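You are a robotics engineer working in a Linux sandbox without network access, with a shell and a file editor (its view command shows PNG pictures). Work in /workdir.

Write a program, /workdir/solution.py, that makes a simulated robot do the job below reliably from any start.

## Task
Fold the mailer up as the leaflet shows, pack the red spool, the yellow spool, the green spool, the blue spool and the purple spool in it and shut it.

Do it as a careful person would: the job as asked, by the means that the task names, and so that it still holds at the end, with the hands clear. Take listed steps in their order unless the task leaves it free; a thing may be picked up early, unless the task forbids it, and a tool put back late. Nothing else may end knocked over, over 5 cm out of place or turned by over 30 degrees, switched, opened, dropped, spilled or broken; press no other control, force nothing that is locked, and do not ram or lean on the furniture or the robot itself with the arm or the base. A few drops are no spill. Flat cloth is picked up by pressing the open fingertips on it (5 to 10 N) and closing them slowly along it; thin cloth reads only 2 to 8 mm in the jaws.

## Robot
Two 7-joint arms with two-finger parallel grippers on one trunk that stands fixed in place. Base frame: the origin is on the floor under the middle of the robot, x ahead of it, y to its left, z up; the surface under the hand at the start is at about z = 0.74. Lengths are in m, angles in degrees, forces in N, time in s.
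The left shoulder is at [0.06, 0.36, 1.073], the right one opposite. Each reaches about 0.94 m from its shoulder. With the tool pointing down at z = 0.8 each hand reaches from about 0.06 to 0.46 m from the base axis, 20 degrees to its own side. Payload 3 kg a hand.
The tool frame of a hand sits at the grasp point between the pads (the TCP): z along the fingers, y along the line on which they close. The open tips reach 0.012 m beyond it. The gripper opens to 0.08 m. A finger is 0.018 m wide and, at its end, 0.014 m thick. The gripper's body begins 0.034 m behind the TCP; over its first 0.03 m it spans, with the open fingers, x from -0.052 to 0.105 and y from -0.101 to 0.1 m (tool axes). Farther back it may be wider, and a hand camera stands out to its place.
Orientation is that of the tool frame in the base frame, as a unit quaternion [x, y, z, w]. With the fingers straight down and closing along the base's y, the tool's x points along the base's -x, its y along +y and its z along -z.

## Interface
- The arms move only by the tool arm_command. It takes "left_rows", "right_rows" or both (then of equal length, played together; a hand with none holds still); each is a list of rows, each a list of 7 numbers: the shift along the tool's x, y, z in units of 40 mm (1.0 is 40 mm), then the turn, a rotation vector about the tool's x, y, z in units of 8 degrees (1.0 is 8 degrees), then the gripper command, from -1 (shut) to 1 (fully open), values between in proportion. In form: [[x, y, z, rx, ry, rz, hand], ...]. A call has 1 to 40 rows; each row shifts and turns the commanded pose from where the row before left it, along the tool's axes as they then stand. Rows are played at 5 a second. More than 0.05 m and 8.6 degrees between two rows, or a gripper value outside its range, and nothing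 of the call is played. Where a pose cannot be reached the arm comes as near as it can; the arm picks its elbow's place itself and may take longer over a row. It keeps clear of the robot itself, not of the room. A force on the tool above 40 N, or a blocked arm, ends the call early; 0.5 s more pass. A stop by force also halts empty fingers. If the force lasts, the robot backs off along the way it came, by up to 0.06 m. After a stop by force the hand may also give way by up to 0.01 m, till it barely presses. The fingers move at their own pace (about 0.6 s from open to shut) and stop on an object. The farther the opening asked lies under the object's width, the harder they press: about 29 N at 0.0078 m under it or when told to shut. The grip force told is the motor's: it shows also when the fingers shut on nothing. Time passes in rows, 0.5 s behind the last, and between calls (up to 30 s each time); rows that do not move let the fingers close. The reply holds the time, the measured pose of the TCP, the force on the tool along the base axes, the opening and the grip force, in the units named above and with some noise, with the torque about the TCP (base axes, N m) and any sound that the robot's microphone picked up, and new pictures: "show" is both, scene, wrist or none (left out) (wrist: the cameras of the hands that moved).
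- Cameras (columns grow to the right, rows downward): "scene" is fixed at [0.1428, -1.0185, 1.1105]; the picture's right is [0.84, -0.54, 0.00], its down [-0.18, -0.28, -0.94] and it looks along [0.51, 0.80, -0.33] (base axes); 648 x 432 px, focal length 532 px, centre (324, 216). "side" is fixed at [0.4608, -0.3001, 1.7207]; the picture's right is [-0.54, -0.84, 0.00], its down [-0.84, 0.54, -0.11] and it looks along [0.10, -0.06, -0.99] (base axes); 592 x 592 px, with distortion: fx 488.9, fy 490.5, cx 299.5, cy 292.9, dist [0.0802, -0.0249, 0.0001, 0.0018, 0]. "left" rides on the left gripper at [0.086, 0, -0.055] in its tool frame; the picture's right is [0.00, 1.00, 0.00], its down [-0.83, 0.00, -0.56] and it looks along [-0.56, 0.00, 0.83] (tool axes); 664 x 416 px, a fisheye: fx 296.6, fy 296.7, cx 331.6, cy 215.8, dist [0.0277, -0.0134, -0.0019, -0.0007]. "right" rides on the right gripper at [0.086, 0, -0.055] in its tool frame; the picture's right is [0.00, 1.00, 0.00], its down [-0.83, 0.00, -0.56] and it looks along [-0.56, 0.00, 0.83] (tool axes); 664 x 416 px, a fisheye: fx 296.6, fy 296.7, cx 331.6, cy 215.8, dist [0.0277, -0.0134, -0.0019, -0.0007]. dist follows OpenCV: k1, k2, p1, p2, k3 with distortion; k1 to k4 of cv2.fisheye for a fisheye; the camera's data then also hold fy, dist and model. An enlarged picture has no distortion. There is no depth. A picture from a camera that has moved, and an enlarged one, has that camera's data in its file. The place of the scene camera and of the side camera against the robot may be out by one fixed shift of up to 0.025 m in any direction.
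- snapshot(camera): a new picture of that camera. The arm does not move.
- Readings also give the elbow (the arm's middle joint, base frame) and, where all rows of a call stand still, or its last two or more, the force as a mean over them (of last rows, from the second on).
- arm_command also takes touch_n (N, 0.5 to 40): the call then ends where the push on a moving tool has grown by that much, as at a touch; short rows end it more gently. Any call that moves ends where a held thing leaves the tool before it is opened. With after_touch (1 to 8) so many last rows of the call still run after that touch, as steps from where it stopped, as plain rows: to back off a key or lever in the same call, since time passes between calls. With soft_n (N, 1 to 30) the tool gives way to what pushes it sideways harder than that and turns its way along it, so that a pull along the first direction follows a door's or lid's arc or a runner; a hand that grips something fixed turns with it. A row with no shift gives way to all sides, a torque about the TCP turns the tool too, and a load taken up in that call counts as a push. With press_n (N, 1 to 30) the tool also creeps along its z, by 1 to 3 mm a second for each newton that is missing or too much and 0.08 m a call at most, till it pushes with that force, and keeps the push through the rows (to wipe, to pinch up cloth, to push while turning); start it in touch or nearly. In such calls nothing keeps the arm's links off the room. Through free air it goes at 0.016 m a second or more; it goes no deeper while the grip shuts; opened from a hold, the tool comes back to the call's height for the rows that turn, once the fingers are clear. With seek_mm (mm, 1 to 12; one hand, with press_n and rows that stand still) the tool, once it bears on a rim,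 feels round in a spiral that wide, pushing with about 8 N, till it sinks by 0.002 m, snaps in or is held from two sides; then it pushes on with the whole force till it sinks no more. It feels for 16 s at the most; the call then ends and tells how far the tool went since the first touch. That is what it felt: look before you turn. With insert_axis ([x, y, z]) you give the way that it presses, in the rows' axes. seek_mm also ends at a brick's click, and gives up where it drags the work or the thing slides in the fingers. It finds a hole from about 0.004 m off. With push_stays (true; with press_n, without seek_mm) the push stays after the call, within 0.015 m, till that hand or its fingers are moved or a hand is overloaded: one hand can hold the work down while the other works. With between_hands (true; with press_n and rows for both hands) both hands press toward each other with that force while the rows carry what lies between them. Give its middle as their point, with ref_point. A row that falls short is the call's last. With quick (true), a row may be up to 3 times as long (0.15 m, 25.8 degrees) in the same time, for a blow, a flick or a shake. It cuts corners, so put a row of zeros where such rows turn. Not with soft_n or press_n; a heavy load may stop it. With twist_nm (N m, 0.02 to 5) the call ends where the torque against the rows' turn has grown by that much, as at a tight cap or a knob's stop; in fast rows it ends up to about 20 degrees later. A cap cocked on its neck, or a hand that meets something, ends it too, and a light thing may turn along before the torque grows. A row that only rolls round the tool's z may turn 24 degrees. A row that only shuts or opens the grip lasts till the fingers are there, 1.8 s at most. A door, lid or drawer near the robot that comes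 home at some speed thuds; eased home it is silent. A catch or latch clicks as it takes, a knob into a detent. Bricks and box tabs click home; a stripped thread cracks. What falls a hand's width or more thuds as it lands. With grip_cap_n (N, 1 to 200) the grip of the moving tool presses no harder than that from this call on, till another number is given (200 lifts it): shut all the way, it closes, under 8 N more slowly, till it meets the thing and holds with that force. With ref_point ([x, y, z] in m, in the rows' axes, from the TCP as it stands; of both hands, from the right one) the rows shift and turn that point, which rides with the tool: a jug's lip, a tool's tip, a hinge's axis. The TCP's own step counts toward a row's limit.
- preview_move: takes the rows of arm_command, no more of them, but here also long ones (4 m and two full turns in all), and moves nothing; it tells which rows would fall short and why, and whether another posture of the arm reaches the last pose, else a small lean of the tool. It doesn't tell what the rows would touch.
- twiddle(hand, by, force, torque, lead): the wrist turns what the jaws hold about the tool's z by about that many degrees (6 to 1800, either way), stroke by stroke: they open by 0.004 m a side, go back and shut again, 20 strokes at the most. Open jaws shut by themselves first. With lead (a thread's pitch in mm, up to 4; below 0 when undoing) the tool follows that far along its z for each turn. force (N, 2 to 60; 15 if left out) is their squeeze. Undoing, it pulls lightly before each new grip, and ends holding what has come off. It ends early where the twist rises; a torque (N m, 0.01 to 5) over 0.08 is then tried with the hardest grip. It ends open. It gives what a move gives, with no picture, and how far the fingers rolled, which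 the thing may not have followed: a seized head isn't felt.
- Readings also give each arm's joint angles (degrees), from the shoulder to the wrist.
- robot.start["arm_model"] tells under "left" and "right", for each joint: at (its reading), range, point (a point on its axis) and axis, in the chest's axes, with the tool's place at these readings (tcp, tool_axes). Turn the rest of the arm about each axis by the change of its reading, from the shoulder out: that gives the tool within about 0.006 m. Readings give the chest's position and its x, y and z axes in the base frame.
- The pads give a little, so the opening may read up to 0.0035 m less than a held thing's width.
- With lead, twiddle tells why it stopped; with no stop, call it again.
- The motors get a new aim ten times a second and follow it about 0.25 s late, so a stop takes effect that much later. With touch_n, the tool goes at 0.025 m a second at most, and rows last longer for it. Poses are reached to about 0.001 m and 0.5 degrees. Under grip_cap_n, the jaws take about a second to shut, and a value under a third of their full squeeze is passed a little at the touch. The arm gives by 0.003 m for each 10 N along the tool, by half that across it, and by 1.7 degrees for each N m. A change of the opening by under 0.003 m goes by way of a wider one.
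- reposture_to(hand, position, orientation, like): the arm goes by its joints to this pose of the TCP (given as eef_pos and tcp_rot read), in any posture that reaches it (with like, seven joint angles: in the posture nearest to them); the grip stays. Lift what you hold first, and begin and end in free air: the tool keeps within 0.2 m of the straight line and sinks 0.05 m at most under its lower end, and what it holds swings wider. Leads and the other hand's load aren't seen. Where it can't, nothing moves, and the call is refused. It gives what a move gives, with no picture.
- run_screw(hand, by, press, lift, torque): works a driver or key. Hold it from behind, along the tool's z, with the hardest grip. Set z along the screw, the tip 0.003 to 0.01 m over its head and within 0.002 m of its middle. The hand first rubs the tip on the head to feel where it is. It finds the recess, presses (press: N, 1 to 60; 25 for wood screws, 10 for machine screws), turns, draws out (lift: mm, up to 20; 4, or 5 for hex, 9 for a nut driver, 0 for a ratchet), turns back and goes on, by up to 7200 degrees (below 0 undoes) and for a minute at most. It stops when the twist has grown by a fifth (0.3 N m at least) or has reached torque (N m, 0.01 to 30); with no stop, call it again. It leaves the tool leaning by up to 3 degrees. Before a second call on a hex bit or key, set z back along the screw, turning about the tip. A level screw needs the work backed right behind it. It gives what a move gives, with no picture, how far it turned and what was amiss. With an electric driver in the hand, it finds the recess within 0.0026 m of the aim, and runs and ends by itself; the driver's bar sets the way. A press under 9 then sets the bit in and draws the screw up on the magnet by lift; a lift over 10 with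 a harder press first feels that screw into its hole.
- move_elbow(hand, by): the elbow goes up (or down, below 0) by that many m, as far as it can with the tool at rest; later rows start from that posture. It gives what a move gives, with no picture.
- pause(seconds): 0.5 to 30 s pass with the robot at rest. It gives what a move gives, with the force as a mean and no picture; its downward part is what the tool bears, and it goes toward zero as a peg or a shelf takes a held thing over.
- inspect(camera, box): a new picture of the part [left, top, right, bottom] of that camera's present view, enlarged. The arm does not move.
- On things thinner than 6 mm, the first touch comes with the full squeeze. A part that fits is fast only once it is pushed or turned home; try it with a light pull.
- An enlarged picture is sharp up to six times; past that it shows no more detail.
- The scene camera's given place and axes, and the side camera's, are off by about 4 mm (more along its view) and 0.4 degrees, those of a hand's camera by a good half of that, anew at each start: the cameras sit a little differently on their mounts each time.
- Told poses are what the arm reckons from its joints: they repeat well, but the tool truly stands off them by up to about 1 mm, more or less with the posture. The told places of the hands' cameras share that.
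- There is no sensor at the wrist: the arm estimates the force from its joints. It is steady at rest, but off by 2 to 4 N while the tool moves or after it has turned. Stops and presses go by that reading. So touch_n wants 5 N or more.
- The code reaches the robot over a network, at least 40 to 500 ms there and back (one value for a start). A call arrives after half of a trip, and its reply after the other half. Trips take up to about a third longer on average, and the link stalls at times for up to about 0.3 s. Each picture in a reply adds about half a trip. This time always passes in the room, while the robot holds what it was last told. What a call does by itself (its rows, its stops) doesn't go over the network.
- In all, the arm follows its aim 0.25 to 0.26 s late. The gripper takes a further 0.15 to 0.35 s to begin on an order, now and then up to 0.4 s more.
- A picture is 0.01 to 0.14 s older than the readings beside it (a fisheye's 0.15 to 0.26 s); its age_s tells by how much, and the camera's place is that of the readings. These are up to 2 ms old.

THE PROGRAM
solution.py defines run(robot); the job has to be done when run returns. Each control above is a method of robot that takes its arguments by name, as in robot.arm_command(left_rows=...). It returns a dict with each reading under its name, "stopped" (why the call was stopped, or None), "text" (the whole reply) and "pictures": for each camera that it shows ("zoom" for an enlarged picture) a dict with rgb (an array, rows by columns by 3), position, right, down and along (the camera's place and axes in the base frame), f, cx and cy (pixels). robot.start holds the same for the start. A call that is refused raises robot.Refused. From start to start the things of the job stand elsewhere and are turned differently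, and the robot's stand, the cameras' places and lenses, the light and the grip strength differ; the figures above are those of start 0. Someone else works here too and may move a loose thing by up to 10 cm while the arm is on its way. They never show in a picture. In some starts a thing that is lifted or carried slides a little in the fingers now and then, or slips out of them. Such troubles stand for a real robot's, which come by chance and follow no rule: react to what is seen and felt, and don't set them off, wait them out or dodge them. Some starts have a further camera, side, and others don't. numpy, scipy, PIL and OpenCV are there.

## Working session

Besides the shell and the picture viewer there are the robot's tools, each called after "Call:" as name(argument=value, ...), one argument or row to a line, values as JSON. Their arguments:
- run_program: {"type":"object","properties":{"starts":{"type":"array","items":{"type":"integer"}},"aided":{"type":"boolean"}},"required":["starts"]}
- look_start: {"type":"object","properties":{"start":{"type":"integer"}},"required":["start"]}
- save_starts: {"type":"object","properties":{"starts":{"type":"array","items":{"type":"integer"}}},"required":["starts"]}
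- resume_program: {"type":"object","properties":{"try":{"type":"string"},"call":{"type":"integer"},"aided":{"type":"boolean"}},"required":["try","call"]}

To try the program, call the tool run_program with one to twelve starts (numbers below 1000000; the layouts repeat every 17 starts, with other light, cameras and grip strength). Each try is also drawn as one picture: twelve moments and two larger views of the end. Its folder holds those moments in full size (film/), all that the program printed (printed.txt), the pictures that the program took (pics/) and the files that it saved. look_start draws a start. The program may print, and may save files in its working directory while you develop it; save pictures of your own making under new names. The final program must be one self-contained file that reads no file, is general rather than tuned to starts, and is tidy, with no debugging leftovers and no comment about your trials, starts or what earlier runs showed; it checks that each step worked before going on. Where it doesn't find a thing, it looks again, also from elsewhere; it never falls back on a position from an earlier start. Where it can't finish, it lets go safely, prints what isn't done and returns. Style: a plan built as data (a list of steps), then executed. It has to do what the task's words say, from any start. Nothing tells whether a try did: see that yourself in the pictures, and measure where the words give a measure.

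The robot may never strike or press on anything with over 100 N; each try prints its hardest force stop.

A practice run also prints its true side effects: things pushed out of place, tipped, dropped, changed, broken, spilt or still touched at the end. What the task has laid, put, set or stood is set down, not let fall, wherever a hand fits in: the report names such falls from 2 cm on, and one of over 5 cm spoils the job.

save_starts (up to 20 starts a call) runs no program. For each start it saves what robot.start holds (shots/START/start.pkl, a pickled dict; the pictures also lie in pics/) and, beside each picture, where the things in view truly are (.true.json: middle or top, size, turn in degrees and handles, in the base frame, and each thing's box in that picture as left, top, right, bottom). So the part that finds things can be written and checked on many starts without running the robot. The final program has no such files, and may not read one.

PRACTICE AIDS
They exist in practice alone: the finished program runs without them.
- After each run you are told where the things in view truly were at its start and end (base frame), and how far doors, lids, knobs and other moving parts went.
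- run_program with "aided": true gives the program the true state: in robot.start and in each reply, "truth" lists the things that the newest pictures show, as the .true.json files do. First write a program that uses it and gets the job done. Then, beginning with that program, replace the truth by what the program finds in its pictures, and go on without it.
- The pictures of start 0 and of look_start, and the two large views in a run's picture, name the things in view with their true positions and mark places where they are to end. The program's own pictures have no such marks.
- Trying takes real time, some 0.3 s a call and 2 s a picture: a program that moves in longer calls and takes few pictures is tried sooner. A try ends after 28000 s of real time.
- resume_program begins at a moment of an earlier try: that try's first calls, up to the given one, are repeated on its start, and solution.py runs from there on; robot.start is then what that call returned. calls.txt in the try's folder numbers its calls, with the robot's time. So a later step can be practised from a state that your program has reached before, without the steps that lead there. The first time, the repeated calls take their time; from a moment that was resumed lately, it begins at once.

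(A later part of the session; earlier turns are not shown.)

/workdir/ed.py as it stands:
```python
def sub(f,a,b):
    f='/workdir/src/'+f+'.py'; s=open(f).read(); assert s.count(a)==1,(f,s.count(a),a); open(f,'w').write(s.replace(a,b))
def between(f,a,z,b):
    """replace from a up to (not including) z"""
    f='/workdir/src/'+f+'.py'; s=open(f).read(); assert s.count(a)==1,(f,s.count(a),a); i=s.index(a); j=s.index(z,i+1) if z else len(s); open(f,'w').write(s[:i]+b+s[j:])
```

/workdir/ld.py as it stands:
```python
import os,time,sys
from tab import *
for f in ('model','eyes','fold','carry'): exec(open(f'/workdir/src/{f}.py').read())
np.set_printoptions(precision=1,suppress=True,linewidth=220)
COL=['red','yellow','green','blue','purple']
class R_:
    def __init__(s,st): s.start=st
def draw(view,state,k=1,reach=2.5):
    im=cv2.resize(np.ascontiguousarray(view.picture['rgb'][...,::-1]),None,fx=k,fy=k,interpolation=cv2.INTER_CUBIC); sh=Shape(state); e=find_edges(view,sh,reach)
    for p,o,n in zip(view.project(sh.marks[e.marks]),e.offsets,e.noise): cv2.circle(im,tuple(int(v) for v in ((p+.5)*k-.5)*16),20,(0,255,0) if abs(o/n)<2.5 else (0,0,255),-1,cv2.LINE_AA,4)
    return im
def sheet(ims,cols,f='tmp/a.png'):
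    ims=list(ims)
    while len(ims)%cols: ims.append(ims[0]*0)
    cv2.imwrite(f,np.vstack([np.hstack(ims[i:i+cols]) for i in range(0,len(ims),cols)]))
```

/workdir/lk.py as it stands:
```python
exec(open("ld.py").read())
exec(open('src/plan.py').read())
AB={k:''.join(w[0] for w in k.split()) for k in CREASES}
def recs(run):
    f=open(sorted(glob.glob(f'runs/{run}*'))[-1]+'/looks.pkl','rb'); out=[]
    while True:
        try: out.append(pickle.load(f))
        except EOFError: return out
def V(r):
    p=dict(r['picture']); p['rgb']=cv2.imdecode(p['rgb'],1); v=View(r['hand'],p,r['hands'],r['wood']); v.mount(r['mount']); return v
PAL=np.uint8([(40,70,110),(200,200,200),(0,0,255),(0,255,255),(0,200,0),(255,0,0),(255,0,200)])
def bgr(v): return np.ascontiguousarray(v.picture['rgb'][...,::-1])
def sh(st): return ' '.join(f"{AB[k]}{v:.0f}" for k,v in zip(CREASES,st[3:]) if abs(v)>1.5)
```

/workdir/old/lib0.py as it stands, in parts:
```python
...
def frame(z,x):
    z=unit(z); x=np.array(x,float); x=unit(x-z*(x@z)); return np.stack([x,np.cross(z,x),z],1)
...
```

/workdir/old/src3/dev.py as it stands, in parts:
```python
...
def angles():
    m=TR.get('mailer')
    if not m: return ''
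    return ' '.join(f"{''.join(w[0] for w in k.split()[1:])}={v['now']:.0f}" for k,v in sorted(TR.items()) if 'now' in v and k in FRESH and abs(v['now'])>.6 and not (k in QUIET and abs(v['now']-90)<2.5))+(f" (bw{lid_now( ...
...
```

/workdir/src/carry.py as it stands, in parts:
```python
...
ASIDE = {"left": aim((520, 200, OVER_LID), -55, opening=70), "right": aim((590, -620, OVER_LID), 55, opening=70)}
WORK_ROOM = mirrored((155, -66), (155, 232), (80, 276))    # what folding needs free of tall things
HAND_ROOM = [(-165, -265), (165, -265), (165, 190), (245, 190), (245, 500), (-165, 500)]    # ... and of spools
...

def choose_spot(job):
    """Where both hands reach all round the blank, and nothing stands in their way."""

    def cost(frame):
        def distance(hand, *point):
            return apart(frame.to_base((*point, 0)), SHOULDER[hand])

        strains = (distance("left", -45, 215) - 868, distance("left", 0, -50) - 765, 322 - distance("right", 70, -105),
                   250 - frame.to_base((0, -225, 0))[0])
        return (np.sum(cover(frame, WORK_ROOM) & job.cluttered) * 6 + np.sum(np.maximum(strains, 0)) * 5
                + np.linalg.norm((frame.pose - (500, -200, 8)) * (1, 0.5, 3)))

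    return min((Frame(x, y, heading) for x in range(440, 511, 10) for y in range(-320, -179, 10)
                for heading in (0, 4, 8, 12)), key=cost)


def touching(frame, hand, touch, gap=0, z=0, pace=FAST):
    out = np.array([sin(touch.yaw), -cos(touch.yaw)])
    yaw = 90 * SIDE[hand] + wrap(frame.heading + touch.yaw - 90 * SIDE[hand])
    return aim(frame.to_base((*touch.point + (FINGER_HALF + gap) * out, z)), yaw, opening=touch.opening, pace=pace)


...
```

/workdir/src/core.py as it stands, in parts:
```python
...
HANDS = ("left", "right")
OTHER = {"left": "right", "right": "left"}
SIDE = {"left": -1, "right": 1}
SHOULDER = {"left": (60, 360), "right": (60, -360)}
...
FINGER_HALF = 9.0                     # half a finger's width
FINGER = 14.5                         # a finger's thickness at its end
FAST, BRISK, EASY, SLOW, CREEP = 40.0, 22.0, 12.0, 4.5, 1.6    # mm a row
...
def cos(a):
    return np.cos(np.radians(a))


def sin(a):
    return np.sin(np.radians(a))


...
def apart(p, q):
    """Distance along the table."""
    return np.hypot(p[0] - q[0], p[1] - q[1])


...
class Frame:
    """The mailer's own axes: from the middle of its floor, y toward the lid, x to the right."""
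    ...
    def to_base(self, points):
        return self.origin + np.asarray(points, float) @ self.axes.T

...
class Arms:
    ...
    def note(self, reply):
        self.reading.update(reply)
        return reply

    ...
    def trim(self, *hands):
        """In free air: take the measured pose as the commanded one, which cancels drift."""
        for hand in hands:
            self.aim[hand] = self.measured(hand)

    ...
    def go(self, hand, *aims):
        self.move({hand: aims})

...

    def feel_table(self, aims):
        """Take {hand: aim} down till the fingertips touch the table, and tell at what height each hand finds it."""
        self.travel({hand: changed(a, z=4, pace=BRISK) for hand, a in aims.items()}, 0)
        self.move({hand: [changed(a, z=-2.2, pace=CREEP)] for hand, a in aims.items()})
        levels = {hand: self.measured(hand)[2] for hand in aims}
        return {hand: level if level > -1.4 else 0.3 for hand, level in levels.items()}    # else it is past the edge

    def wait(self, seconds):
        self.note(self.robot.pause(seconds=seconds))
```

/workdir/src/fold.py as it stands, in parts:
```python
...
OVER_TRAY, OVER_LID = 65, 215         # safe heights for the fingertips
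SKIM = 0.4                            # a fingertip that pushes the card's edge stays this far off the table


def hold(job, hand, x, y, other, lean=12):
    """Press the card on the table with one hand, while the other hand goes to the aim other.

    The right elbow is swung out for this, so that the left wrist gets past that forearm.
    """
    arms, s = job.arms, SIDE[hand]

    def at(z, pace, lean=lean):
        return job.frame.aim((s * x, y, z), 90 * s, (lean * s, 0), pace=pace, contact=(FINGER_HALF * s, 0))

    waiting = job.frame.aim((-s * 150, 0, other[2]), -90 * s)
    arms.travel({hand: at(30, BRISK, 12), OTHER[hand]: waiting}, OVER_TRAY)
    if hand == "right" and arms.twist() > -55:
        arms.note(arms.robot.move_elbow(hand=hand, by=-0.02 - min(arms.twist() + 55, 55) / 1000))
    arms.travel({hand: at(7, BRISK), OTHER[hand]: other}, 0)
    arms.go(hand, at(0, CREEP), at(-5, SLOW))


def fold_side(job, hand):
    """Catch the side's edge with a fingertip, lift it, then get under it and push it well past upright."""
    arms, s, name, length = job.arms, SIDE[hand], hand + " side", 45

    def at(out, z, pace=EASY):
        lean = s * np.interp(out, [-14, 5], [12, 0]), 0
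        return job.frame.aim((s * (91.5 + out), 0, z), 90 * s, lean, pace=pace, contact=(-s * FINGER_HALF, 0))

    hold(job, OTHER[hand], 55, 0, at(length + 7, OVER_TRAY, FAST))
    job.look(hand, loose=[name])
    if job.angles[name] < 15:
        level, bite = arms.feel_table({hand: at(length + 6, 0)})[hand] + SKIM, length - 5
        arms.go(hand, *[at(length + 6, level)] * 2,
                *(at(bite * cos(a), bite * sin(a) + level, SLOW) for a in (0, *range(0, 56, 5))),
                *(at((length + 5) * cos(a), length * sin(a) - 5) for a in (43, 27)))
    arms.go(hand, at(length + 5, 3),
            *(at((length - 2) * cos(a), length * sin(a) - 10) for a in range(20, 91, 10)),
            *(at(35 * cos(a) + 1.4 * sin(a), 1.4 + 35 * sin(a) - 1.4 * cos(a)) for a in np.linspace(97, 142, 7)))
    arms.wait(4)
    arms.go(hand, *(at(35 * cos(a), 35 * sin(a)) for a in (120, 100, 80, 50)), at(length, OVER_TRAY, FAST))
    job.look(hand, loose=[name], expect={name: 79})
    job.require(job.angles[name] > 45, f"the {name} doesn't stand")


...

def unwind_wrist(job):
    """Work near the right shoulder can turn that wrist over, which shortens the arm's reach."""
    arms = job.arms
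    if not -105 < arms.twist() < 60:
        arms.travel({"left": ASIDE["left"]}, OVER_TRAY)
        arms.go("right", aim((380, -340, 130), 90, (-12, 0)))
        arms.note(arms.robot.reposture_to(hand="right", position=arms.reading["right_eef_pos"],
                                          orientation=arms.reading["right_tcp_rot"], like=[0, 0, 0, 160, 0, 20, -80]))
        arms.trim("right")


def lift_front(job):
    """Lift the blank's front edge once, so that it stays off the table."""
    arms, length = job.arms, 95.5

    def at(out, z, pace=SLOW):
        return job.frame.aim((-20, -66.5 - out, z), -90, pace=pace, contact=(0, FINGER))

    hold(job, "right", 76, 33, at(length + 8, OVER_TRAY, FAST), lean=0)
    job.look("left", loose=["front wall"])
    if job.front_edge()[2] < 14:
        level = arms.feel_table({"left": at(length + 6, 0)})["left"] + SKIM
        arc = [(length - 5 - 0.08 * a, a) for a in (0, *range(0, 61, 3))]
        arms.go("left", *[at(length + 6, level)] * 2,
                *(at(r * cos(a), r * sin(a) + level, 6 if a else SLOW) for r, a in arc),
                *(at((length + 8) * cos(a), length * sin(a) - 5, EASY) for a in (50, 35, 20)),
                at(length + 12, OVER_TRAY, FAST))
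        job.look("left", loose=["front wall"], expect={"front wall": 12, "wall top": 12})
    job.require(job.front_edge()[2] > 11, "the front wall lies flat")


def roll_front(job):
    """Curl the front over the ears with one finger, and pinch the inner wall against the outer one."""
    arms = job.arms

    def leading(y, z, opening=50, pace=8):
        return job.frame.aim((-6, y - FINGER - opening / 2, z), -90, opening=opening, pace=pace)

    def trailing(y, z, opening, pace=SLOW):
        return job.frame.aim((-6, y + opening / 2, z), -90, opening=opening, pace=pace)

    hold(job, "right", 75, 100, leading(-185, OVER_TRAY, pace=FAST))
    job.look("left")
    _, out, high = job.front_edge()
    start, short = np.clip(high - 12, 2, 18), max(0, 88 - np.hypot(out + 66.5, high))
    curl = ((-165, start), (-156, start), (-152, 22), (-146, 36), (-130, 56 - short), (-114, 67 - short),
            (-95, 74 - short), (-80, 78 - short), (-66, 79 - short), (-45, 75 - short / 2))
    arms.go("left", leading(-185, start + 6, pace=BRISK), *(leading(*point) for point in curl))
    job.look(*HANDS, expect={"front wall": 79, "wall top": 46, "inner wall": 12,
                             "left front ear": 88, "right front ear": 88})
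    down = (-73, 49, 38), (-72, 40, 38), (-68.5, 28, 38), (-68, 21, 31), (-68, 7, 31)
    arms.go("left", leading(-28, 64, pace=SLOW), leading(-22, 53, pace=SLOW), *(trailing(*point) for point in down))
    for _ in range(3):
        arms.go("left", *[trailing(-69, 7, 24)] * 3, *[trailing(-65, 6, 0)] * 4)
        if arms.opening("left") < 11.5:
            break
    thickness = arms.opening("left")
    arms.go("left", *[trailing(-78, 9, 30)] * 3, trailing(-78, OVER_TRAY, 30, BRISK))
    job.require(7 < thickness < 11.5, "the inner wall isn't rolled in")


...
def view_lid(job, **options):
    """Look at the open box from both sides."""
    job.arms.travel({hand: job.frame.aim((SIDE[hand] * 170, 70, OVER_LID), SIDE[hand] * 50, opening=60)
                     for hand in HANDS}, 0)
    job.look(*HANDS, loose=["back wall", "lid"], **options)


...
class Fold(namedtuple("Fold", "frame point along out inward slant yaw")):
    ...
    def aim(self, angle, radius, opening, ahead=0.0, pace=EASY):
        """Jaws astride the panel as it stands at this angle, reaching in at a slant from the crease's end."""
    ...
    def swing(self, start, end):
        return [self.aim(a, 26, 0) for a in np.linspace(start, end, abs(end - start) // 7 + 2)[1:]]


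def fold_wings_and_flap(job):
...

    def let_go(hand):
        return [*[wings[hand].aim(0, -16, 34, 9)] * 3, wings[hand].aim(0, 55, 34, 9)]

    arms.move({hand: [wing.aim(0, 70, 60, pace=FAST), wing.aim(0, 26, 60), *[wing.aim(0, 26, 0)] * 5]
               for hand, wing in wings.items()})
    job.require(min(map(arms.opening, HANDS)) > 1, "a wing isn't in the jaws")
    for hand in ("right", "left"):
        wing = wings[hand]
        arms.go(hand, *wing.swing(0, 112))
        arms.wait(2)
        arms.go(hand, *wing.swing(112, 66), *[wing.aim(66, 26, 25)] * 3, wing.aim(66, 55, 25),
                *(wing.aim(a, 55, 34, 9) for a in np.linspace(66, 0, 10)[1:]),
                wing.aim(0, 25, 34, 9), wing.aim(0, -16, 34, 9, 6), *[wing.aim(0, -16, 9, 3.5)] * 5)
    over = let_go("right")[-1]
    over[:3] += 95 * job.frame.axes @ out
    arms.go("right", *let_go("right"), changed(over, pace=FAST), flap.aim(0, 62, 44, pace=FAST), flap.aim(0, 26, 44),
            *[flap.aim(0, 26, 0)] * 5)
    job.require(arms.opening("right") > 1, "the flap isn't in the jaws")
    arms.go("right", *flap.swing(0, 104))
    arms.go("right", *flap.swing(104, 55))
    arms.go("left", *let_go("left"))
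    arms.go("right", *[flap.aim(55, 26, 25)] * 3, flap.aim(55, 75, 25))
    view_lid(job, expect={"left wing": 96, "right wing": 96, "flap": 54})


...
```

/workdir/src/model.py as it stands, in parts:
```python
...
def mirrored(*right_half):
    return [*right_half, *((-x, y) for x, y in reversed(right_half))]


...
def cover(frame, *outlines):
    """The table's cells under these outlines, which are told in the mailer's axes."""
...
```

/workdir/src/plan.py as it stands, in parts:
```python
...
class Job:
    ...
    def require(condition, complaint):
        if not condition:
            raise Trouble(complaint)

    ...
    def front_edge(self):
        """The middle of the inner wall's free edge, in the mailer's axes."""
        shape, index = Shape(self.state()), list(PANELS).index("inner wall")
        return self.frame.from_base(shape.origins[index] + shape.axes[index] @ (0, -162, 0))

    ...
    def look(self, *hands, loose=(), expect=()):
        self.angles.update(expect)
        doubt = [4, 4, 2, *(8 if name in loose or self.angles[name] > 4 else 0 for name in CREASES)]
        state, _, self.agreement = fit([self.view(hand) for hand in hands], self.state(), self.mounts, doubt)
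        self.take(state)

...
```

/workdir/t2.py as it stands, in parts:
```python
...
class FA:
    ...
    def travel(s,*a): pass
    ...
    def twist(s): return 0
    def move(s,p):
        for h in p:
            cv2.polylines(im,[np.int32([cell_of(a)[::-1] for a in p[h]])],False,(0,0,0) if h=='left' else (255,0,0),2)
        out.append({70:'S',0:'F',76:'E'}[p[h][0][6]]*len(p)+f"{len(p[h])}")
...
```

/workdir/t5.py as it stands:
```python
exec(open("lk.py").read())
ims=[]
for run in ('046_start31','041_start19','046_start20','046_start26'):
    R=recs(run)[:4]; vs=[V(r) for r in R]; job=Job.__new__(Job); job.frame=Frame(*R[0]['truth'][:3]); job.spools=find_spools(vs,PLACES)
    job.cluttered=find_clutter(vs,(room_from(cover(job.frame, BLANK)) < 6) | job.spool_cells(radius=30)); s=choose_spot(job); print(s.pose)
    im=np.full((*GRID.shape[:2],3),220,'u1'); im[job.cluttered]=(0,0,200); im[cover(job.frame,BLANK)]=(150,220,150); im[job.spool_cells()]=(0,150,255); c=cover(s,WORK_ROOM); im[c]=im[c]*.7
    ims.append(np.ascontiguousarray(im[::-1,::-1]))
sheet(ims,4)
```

```bash
cd /workdir && cat > tmp/e.py <<'EOF'
from ed import *
sub('core','''    def feel_table(self, aims):''','''    def reposture(self, like):
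        """Bring the right arm as near to these joint angles as it gets with its hand where it is."""
        self.note(self.robot.reposture_to(hand="right", position=self.reading["right_eef_pos"],
                                          orientation=self.reading["right_tcp_rot"], like=like))
        self.trim("right")

    def feel_table(self, aims):''')
between('fold','def hold(job','def fold_side','''def unwind_wrist(job):
    """Work near the right shoulder can turn that wrist over, which shortens the arm's reach."""
    arms = job.arms
    if abs(arms.twist()) > 105:
        arms.travel({"left": ASIDE["left"]}, OVER_TRAY)
        arms.travel({"right": aim((380, -340, 130), 90, (-12, 0))}, 130)
        arms.reposture(UNWOUND)


def hold(job, hand, x, y, other, lean=12):
    """Press the card on the table with one hand, while the other hand goes to the aim other.

    The right elbow is swung out for this, so that the left wrist gets past that forearm.
    """
    arms, s = job.arms, SIDE[hand]

    def at(z, pace, lean=lean):
        return job.frame.aim((s * x, y, z), 90 * s, (lean * s, 0), pace=pace, contact=(FINGER_HALF * s, 0))

    arms.travel({hand: at(105, FAST, 12), OTHER[hand]: job.frame.aim((-s * 150, 0, 105), -90 * s)}, OVER_TRAY)
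    if hand == "right" and arms.twist() > -45:
        arms.reposture(ELBOW_OUT)
    job.look(*HANDS)
    arms.travel({hand: at(7, BRISK), OTHER[hand]: other}, 0)
    arms.go(hand, at(0, CREEP), at(-5, SLOW))


''')
s=open('src/fold.py').read(); i=s.rindex('def unwind_wrist'); j=s.index('def lift_front'); open('src/fold.py','w').write(s[:i]+s[j:])
sub('fold','''stays this far off the table
''','''stays this far off the table
UNWOUND, ELBOW_OUT = [0, 0, 0, 160, 0, 20, -80], [-65, 50, 75, 145, -70, 42, -28]    # postures of the right arm
''')
between('fold','def lift_front','def roll_front','''def lift_front(job):
    """Lift the blank's front edge once, so that it stays off the table."""
    arms = job.arms

    def at(out, z, pace=SLOW):
        return job.frame.aim((-20, -66.5 - out, z), -90, pace=pace, contact=(0, FINGER))

    hold(job, "right", 76, 33, at(105, OVER_TRAY, FAST), lean=0)
    for strokes in range(5):
        job.look("left", loose=["front wall", "wall top"])
        _, y, high = job.front_edge()
        length, slope = np.hypot(y + 66.5, high), np.degrees(np.arctan2(high, -66.5 - y))
        if high > 17:
            return
        job.require(strokes < 4, "the front wall lies flat")
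        level = arms.feel_table({"left": at(length + 6, 0)})["left"] + SKIM
        arc = [(90.5 - 0.07 * a, max(a, slope - 4)) for a in (0, *range(0, 61, 3))]
        arms.go("left", *[at(length + 6, level)] * 2,
                *(at(r * cos(a), r * sin(a) + level, 6 if a else SLOW) for r, a in arc),
                *(at((length + 8) * cos(a), length * sin(a) - 5, EASY) for a in (50, 35, 20)),
                at(length + 12, OVER_TRAY, FAST))
        job.angles.update({"front wall": 12, "wall top": 12})


''')
between('fold','    def let_go(hand):','    over = let_go','''    def let_go(hand):
        return [*[wings[hand].aim(0, -16, 34, 9)] * 3, wings[hand].aim(0, 55, 34, 9)]

    def take_flat(wing):
        return [wing.aim(0, 70, 60, pace=FAST), wing.aim(0, 48, 60), wing.aim(0, 26, 60), *[wing.aim(0, 26, 0)] * 5]

    def press_on_lid(wing):
        return [wing.aim(0, 55, 34, 9, FAST), wing.aim(0, 25, 34, 9), wing.aim(0, -16, 34, 9, 6),
                *[wing.aim(0, -16, 0, 1.5)] * 5]

    flat = [hand for hand in ("right", "left") if job.angles[hand + " wing"] < 40]
    arms.move({hand: take_flat(wing) if hand in flat else press_on_lid(wing) for hand, wing in wings.items()})
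    job.require(min(map(arms.opening, HANDS)) > 1, "a wing isn't in the jaws")
    for hand in flat:
        wing = wings[hand]
        arms.go(hand, *wing.swing(0, 112))
        arms.wait(2)
        arms.go(hand, *wing.swing(112, 66), *[wing.aim(66, 26, 25)] * 3, wing.aim(66, 55, 25),
                *(wing.aim(a, 55, 34, 9) for a in np.linspace(66, 0, 10)[1:-1]), *press_on_lid(wing))
        job.angles[hand + " wing"] = 102
''')
sub('fold','''view_lid(job, expect={"left wing": 96, "right wing": 96, "flap": 54})''','''view_lid(job, expect={"flap": 54})''')
sub('carry','mirrored((155, -66), (155, 232), (80, 276))','mirrored((150, -66), (145, 120), (134, 222), (80, 284))')
between('carry','def choose_spot','def touching','''def choose_spot(job):
    """Where both hands reach all round the blank, and nothing stands in their way.

    The blank's front points well to the left of the right shoulder, so that the left hand has room there.
    """

    def cost(frame):
        def distance(hand, *point):
            return apart(frame.to_base((*point, 0)), SHOULDER[hand])

        x, y = frame.origin[:2] - SHOULDER["right"]
        strains = distance("left", -45, 215) - 860, 220 - distance("right", 0, -225), 322 - distance("right", 70, -105)
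        return (np.sum(cover(frame, WORK_ROOM) & job.cluttered) * 4 + np.maximum(strains, 0) @ (8, 8, 2)
                + apart(frame.origin, (475, -180)) + 4 * abs(np.degrees(np.arctan2(y, x)) - 23 - frame.heading))

    return min((Frame(x, y, heading) for x in range(435, 476, 10) for y in range(-280, -129, 10)
                for heading in range(-12, 7, 3)), key=cost)


''')
EOF
python3 tmp/e.py 2>&1 || PYTHONPATH=. python3 tmp/e.py; python3 t5.py; python3 t2.py
```

```text
[ 475. -230.   -9.]
[ 475. -200.   -3.]
[ 435. -150.    6.]
[ 475. -180.    0.]
0 [ 475. -180.    0.] l:purple@-45 r:blue@30 SS32 EE38 SS20 0.3
1 [ 465. -180.    0.] l:purple@-45 r:blue@15 r:red@45 SS28 0.1
2 [ 475. -210.   -3.] l:purple@-45 r:blue@45 r:yellow@30 r:green@45 S13 FF9 S13 FF10 SS23 0.3
3 [ 435. -160.    6.] l:purple@-45 l:blue@-45 r:red@45 r:green@45 SS28 0.2
4 [ 475. -180.    0.] l:blue@-45 l:purple@-45 FF15 SS21 0.1
5 [ 475. -180.    0.] l:blue@-45 l:purple@-45 SS30 0.1
6 [ 475. -200.   -3.] r:purple@45 r:blue@45 r:red@45 SS28 0.1
7 [ 475. -200.   -3.] l:purple@-45 l:blue@-45 r:yellow@45 FF14 SS20 0.2
8 [ 475. -180.    0.] l:purple@-45 l:blue@-45 SS28 0.1
9 [ 475. -180.    0.] l:purple@-45 l:blue@-45 SS26 0.1
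10 [ 475. -180.    0.] l:purple@-45 r:blue@45 r:red@45 r:green@45 FF16 SS25 0.2
11 [ 475. -180.    0.] l:purple@-45 l:blue@-45 r:green@45 r:yellow@30 SS26 0.2
12 [ 455. -200.   -6.] l:blue@-45 r:purple@45 SS25 0.1
13 [ 475. -180.    0.] l:purple@-45 l:blue@-45 SS30 0.1
14 [ 475. -240.   -6.] l:purple@-45 l:blue@-45 r:yellow@30 S13 SS25 0.2
15 [ 465. -170.    3.] l:blue@-30 l:purple@-45 r:yellow@45 r:green@45 SS27 0.2
16 [ 475. -180.    0.] l:blue@-45 r:purple@30 SS38 EE38 SS20 0.4
```

```bash
cd /workdir && ./mk
```

```text
(no output)
```

Call:
run_program(
  starts=[20,28,29,31],
  aided=true,
)

```text
start 20: the program ran to its end; ended at 466 s after 228 calls; force stops 0; side effects: none; picture: runs/050_start20/film.png
truly, at the start (base frame, m): mailer middle [0.465, -0.346, 0.741], turned -106.0 degrees; red spool middle [0.54, -0.533, 0.751], turned -97.0 degrees; mailer inside top [0.467, -0.346, 0.743], turned -106.0 degrees; yellow spool middle [0.314, -0.585, 0.751], turned -159.0 degrees; green spool middle [0.464, -0.546, 0.751], turned -172.0 degrees; blue spool middle [0.618, -0.138, 0.751], turned 69.0 degrees; purple spool middle [0.477, -0.128, 0.751], turned -146.0 degrees; mailer right side middle [0.433, -0.456, 0.741], turned to 0.0 degrees (shut 90.0, open 0.0); mailer right back ear middle [0.519, -0.48, 0.741], turned to 0.0 degrees (shut 90.0, open 0.0); mailer right front ear middle [0.345, -0.43, 0.741], turned to -0.0 degrees (shut 90.0, open 0.0); mailer left front ear middle [0.409, -0.211, 0.741], turned to -0.0 degrees (shut 90.0, open 0.0); mailer left side middle [0.497, -0.236, 0.741], turned to 0.0 degrees (shut 90.0, open 0.0); mailer right lid wing middle [0.605, -0.494, 0.741], turned to 0.0 degrees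 (shut 90.0, open 0.0); mailer back wall middle [0.551, -0.371, 0.741], turned to -0.0 degrees (shut 90.0, open 0.0); mailer front wall middle [0.379, -0.321, 0.741], turned to -0.0 degrees (shut 90.0, open 0.0); mailer wall top middle [0.355, -0.314, 0.741], turned to -0.0 degrees (shut 90.0, open 0.0)
truly, at the end (base frame, m): mailer middle [0.451, -0.147, 0.741], turned -84.0 degrees; red spool middle [0.54, -0.553, 0.751], turned -97.0 degrees; mailer inside top [0.453, -0.147, 0.743], turned -84.0 degrees; yellow spool middle [0.314, -0.585, 0.751], turned -159.0 degrees; green spool middle [0.463, -0.561, 0.751], turned -172.0 degrees; purple spool middle [0.476, 0.065, 0.751], turned -146.0 degrees; folded blue t-shirt middle [0.686, 0.116, 0.77], turned -89.0 degrees; folded yellow t-shirt middle [0.691, 0.122, 0.75], turned -91.0 degrees; mailer left lid wing middle [0.615, -0.025, 0.742], turned to 0.0 degrees (shut 90.0, open 0.0); mailer left side middle [0.441, -0.052, 0.764], turned to 79.9 degrees (shut 90.0, open 0.0); mailer left back ear middle [0.507, -0.07, 0.768], turned to 88.8 degrees (shut 90.0, open 0.0); mailer left front ear middle [0.367, -0.085, 0.768], turned to 60.2 degrees (shut 90.0, open 0.0); mailer back wall middle [0.54, -0.138, 0.742], turned to 0.0 degrees (shut 90.0, open 0.0); mailer lid middle [0.624, -0.129, 0.742], turned to -0.1 degrees (shut 90.0, open 0.0); mailer lid flap middle [0.703, -0.12, 0.742], turned to -0.0 degrees (shut 90.0, open 0.0); mailer right side middle [0.461, -0.242, 0.764], turned to 79.5 degrees (shut 90.0, open 0.0)
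truly, parts that move: mailer right side turns from 90 (shut) to 0 (open) degrees: 0 at the start, -0.1 to 137.6 on the way, 79.5 at the end; mailer right back ear turns from 90 (shut) to 0 (open) degrees: 0 at the start, -6.6 to 161 on the way, 89.1 at the end; mailer right front ear turns from 90 (shut) to 0 (open) degrees: -0 at the start, -6.6 to 90.6 on the way, 48.6 at the end; mailer left front ear turns from 90 (shut) to 0 (open) degrees: -0 at the start, -8.6 to 115.7 on the way, 60.2 at the end; mailer left side turns from 90 (shut) to 0 (open) degrees: 0 at the start, -0.1 to 138.6 on the way, 79.9 at the end; mailer right lid wing turns from 90 (shut) to 0 (open) degrees: 0 at the start, 0 to 0 on the way, 0 at the end; mailer back wall turns from 90 (shut) to 0 (open) degrees: -0 at the start, -0.2 to 0.3 on the way, 0 at the end; mailer front wall turns from 90 (shut) to 0 (open) degrees: -0 at the start, -0 to 1.1 on the way, 1.1 at the end

start 28: the program ran to its end; ended at 532 s after 271 calls; force stops 1, the hardest at 41 N; side effects: none; picture: runs/050_start28/film.png
truly, at the start (base frame, m): mailer middle [0.593, -0.32, 0.742], turned -68.0 degrees; red spool middle [0.451, -0.486, 0.751], turned 153.0 degrees; mailer inside top [0.595, -0.319, 0.743], turned -68.0 degrees; yellow spool middle [0.518, -0.505, 0.751], turned 12.0 degrees; green spool middle [0.643, -0.509, 0.751], turned -2.0 degrees; blue spool middle [0.473, -0.162, 0.751], turned -63.0 degrees; purple spool middle [0.595, -0.114, 0.751], turned 56.0 degrees; mailer left back ear middle [0.634, -0.181, 0.742], turned to 0.0 degrees (shut 90.0, open 0.0); mailer left side middle [0.551, -0.213, 0.742], turned to -0.0 degrees (shut 90.0, open 0.0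); mailer left lid wing middle [0.719, -0.159, 0.742], turned to 0.0 degrees (shut 90.0, open 0.0); mailer left front ear middle [0.466, -0.247, 0.742], turned to -0.0 degrees (shut 90.0, open 0.0); dobby lag middle [0.335, -0.72, 0.747], turned -180.0 degrees; mailer back wall middle [0.676, -0.287, 0.742], turned to -0.0 degrees (shut 90.0, open 0.0); mailer lid middle [0.754, -0.256, 0.742], turned to 0.1 degrees (shut 90.0, open 0.0); mailer right front ear middle [0.55, -0.459, 0.742], turned to -0.0 degrees (shut 90.0, open 0.0); mailer inner wall middle [0.462, -0.371, 0.742], turned to 0.0 degrees (shut 90.0, open 0.0)
truly, at the end (base frame, m): mailer middle [0.471, -0.177, 0.741], turned -91.0 degrees; red spool middle [0.463, -0.128, 0.754], turned 152.0 degrees; mailer inside top [0.473, -0.177, 0.743], turned -91.0 degrees; yellow spool middle [0.467, -0.175, 0.754], turned 11.0 degrees; green spool middle [0.464, -0.225, 0.754], turned -4.0 degrees; blue spool middle [0.503, -0.209, 0.754], turned -63.0 degrees; purple spool middle [0.504, -0.147, 0.754], turned 56.0 degrees; dobby lag middle [0.335, -0.72, 0.747], turned -180.0 degrees; mailer left side middle [0.473, -0.085, 0.764], turned to 89.2 degrees (shut 90.0, open 0.0); mailer left lid wing middle [0.477, -0.094, 0.77], turned to 101.4 degrees (shut 90.0, open 0.0); mailer left back ear middle [0.536, -0.112, 0.764], turned to 89.4 degrees (shut 90.0, open 0.0); dobby lag middle [0.335, -0.78, 0.747], turned -180.0 degrees; folded blue t-shirt middle [0.836, 0.166, 0.77], turned -89.0 degrees; mailer left front ear middle [0.409, -0.113, 0.764], turned to 89.6 degrees (shut 90.0, open 0.0); folded yellow t-shirt middle [0.841, 0.172, 0.75], turned -91.0 degrees; dobby lag middle [0.335, -0.84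, 0.747], turned -180.0 degrees
truly, parts that move: mailer left back ear turns from 90 (shut) to 0 (open) degrees: 0 at the start, -6 to 161.7 on the way, 89.4 at the end; mailer left side turns from 90 (shut) to 0 (open) degrees: -0 at the start, -0.2 to 137.3 on the way, 89.2 at the end; mailer left lid wing turns from 90 (shut) to 0 (open) degrees: 0 at the start, 0 to 172 on the way, 101.4 at the end; mailer left front ear turns from 90 (shut) to 0 (open) degrees: -0 at the start, -6 to 112 on the way, 89.6 at the end; mailer back wall turns from 90 (shut) to 0 (open) degrees: -0 at the start, -0.1 to 90.6 on the way, 87.3 at the end; mailer lid turns from 90 (shut) to 0 (open) degrees: 0.1 at the start, -0.7 to 93.2 on the way, 93.2 at the end; mailer right front ear turns from 90 (shut) to 0 (open) degrees: -0 at the start, -8.3 to 111.7 on the way, 89.6 at the end; mailer inner wall turns from 90 (shut) to 0 (open) degrees: 0 at the start, -1.3 to 108.5 on the way, 93.8 at the end

start 29: the program ran to its end; ended at 521 s after 244 calls; force stops 1, the hardest at 44 N; side effects: none; picture: runs/050_start29/film.png
truly, at the start (base frame, m): mailer middle [0.453, -0.404, 0.742], turned -88.0 degrees; red spool middle [0.384, -0.607, 0.751], turned -5.0 degrees; mailer inside top [0.454, -0.404, 0.743], turned -88.0 degrees; yellow spool middle [0.451, -0.63, 0.751], turned -149.0 degrees; green spool middle [0.568, -0.577, 0.751], turned 61.0 degrees; blue spool middle [0.529, -0.22, 0.751], turned -34.0 degrees; purple spool middle [0.624, -0.222, 0.751], turned 75.0 degrees; mailer front wall middle [0.363, -0.407, 0.742], turned to -0.1 degrees (shut 90.0, open 0.0); mailer wall top middle [0.338, -0.408, 0.742], turned to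 0.0 degrees (shut 90.0, open 0.0); mailer inner wall middle [0.312, -0.409, 0.742], turned to 0.0 degrees (shut 90.0, open 0.0); mailer right front ear middle [0.365, -0.521, 0.742], turned to -0.0 degrees (shut 90.0, open 0.0); mailer right side middle [0.456, -0.518, 0.742], turned to -0.0 degrees (shut 90.0, open 0.0); mailer left front ear middle [0.357, -0.293, 0.742], turned to -0.0 degrees (shut 90.0, open 0.0); mailer left side middle [0.449, -0.29, 0.742], turned to -0.0 degrees (shut 90.0, open 0.0); mailer back wall middle [0.542, -0.401, 0.742], turned to -0.0 degrees (shut 90.0, open 0.0); mailer right back ear middle [0.545, -0.515, 0.742], turned to 0.0 degrees (shut 90.0, open 0.0)
truly, at the end (base frame, m): mailer middle [0.472, -0.21, 0.741], turned -94.0 degrees; red spool middle [0.466, -0.157, 0.754], turned -37.0 degrees; mailer inside top [0.474, -0.21, 0.743], turned -94.0 degrees; yellow spool middle [0.464, -0.206, 0.754], turned -152.0 degrees; green spool middle [0.459, -0.258, 0.754], turned 58.0 degrees; blue spool middle [0.503, -0.242, 0.754], turned -36.0 degrees; purple spool middle [0.509, -0.179, 0.754], turned 73.0 degrees; folded blue t-shirt middle [0.686, 0.016, 0.77], turned -89.0 degrees; folded yellow t-shirt middle [0.691, 0.022, 0.75], turned -91.0 degrees; mailer left side middle [0.478, -0.118, 0.764], turned to 89.4 degrees (shut 90.0, open 0.0); mailer left lid wing middle [0.482, -0.127, 0.768], turned to 102.7 degrees (shut 90.0, open 0.0); mailer right side middle [0.466, -0.301, 0.764], turned to 89.4 degrees (shut 90.0, open 0.0); mailer right lid wing middle [0.472, -0.293, 0.768], turned to 102.6 degrees (shut 90.0, open 0.0); mailer right back ear middle [0.531, -0.28, 0.764], turned to 89.6 degrees (shut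 90.0, open 0.0); mailer left back ear middle [0.54, -0.148, 0.764], turned to 89.6 degrees (shut 90.0, open 0.0); mailer left front ear middle [0.413, -0.143, 0.764], turned to 89.6 degrees (shut 90.0, open 0.0)
truly, parts that move: mailer front wall turns from 90 (shut) to 0 (open) degrees: -0.1 at the start, -0.1 to 90.5 on the way, 89.4 at the end; mailer wall top turns from 90 (shut) to 0 (open) degrees: 0 at the start, 0 to 97.9 on the way, 79.7 at the end; mailer inner wall turns from 90 (shut) to 0 (open) degrees: 0 at the start, -1.5 to 109.3 on the way, 99.2 at the end; mailer right front ear turns from 90 (shut) to 0 (open) degrees: -0 at the start, -6.4 to 112.9 on the way, 89.6 at the end; mailer right side turns from 90 (shut) to 0 (open) degrees: -0 at the start, -0.2 to 137.5 on the way, 89.4 at the end; mailer left front ear turns from 90 (shut) to 0 (open) degrees: -0 at the start, -7 to 113.5 on the way, 89.6 at the end; mailer left side turns from 90 (shut) to 0 (open) degrees: -0 at the start, -0.1 to 137.8 on the way, 89.4 at the end; mailer back wall turns from 90 (shut) to 0 (open) degrees: -0 at the start, -0.2 to 90.6 on the way, 87.4 at the end

start 31: the program ran to its end; ended at 582 s after 256 calls; force stops 2, the hardest at 51 N; side effects: none; picture: runs/050_start31/film.png
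truly, at the start (base frame, m): mailer middle [0.518, -0.468, 0.741], turned -58.0 degrees; red spool middle [0.35, -0.667, 0.751], turned 98.0 degrees; mailer inside top [0.519, -0.467, 0.743], turned -58.0 degrees; yellow spool middle [0.599, -0.631, 0.751], turned -66.0 degrees; green spool middle [0.665, -0.657, 0.751], turned -23.0 degrees; blue spool middle [0.525, -0.258, 0.751], turned 160.0 degrees; purple spool middle [0.599, -0.19, 0.751], turned 155.0 degrees; folded blue t-shirt middle [0.736, -0.034, 0.77], turned -89.0 degrees; folded yellow t-shirt middle [0.741, -0.028, 0.75], turned -91.0 degrees; mailer wall top middle [0.42, -0.529, 0.741], turned to -0.0 degrees (shut 90.0, open 0.0); mailer inner wall middle [0.399, -0.543, 0.741], turned to 0.0 degrees (shut 90.0, open 0.0); mailer front wall middle [0.442, -0.515, 0.741], turned to -0.0 degrees (shut 90.0, open 0.0); mailer left front ear middle [0.379, -0.42, 0.741], turned to -0.0 degrees (shut 90.0, open 0.0); mailer right front ear middle [0.501, -0.613, 0.741], turned to -0.0 degrees (shut 90.0, open 0.0); mailer left side middle [0.457, -0.371, 0.741], turned to 0.0 degrees (shut 90.0, open 0.0); mailer right side middle [0.578, -0.564, 0.741], turned to 0.0 degrees (shut 90.0, open 0.0)
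truly, at the end (base frame, m): mailer middle [0.482, -0.259, 0.741], turned -98.0 degrees; mailer inside top [0.484, -0.259, 0.743], turned -98.0 degrees; yellow spool middle [0.475, -0.255, 0.754], turned -88.0 degrees; green spool middle [0.469, -0.308, 0.754], turned -31.0 degrees; blue spool middle [0.512, -0.295, 0.754], turned 154.0 degrees; purple spool middle [0.52, -0.233, 0.754], turned 147.0 degrees; mailer right back ear middle [0.536, -0.334, 0.764], turned to 89.5 degrees (shut 90.0, open 0.0); mailer right side middle [0.47, -0.35, 0.764], turned to 89.4 degrees (shut 90.0, open 0.0); mailer right lid wing middle [0.476, -0.342, 0.769], turned to 102.6 degrees (shut 90.0, open 0.0); folded blue t-shirt middle [0.736, -0.034, 0.77], turned -89.0 degrees; folded yellow t-shirt middle [0.741, -0.028, 0.75], turned -91.0 degrees; leaflet middle [0.909, -0.411, 0.873], turned -95.0 degrees; mailer back wall middle [0.549, -0.269, 0.764], turned to 87.3 degrees (shut 90.0, open 0.0); mailer right front ear middle [0.411, -0.313, 0.764], turned to 89.6 degrees (shut 90.0, open 0.0); mailer lid middle [0.489, -0.26, 0.785], turned to 93.9 degrees (shut 90.0, open 0.0); mailer left side middle [0.495, -0.168, 0.764], turned to 89.4 degrees (shut 90.0, open 0.0)
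truly, parts that move: mailer wall top turns from 90 (shut) to 0 (open) degrees: -0 at the start, -0 to 97.4 on the way, 86.5 at the end; mailer inner wall turns from 90 (shut) to 0 (open) degrees: 0 at the start, -1.4 to 107.1 on the way, 92.6 at the end; mailer front wall turns from 90 (shut) to 0 (open) degrees: -0 at the start, -0 to 90.6 on the way, 89.3 at the end; mailer left front ear turns from 90 (shut) to 0 (open) degrees: -0 at the start, -8.3 to 115.3 on the way, 89.6 at the end; mailer right front ear turns from 90 (shut) to 0 (open) degrees: -0 at the start, -7.5 to 108.5 on the way, 89.6 at the end; mailer left side turns from 90 (shut) to 0 (open) degrees: 0 at the start, -0.2 to 138.4 on the way, 89.4 at the end; mailer right side turns from 90 (shut) to 0 (open) degrees: 0 at the start, -0.2 to 138.1 on the way, 89.4 at the end; mailer back wall turns from 90 (shut) to 0 (open) degrees: -0 at the start, -0.1 to 90.6 on the way, 87.3 at the end
```

```bash
cd /workdir; ./tr 050; grep -c STOP runs/050*/log.txt
```

```text
== 050_start20
 .108 201s 437,-151,6 ls80 lfe60 rs86 t0 | [-58 0 5] F[-5 -4 14] o0 j13 | [54 -86 14] F[1 -1 1] o0 j98
TROUBLE Couldn't fold the right ears in: a pose is out of reach [('fold_ears', 638), ('go', 184), ('move', 161), ('play', 179)]
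 look161 l 0.92 err [2.1 0.4 0.3] 451,-148,7 fw-2 wt13 ls79 lfe60 rs82 rfe49
TROUBLE Couldn't lift the front wall: the front wall lies flat [('lift_front', 661), ('require', 1085)]
 look192 l 0.92 err [1.2 0.4 -0.2] 452,-147,7 wt13 ls79 lfe60 rs82 rfe49
TROUBLE Couldn't lift the front wall: the front wall lies flat [('lift_front', 661), ('require', 1085)]
 look224 l 0.95 err [1.8 1.2 0.2] 454,-146,6 wt13 ls79 lfe60 rs81 rfe50
TROUBLE Couldn't lift the front wall: the front wall lies flat [('lift_front', 661), ('require', 1085)]
TROUBLE Not done: lift the front wall; roll the inner wall over; seat the tabs; raise the back wall and the lid; fold the wings and the flap in; pack the red spool; pac 
== 050_start28
 .180 368s 480,-176,1 wt85 iw94 bw41 lw102 t0 | [-168 77 216] F[-3 -3 0] o60 j-2 | [-47 -8 64] F[-0 -1 1] o37 j-19
TROUBLE Couldn't pack the red spool: a pose is out of reach [('pack', 942), ('put', 910), ('go', 184), ('move', 161), ('play', 179)]
 .207 416s 481,-176,1 wt85 iw94 bw41 lw102 rw104 t0 | [-137 -28 290] F[-2 -1 -0] o80 j-1 | [241 -10 79] F[-1 -2 0] o64 j-7
TROUBLE Couldn't pack the yellow spool: the yellow spool isn't in the box [('pack', 946), ('require', 1085)]
== 050_start29
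 .170 378s 476,-208,-3 wt79 iw100 bw45 lw104 t0 | [-167 66 216] F[1 -1 -1] o60 j-4 | [-44 -6 63] F[1 -1 -0] o37 j-15
TROUBLE Couldn't pack the red spool: a pose is out of reach [('pack', 942), ('put', 910), ('go', 184), ('move', 161), ('play', 179)]
== 050_start31
 .101 209s 479,-241,-7 ls80 lfe61 rs88 rfe97 t0 | [-59 -0 5] F[-2 -3 9] o0 j-9 | [52 -81 14] F[1 0 -2] o0 j96
TROUBLE Couldn't fold the right ears in: a pose is out of reach [('fold_ears', 638), ('go', 184), ('move', 161), ('play', 179)]
runs/050_start20/log.txt:1
runs/050_start28/log.txt:1
runs/050_start29/log.txt:1
runs/050_start31/log.txt:2
```

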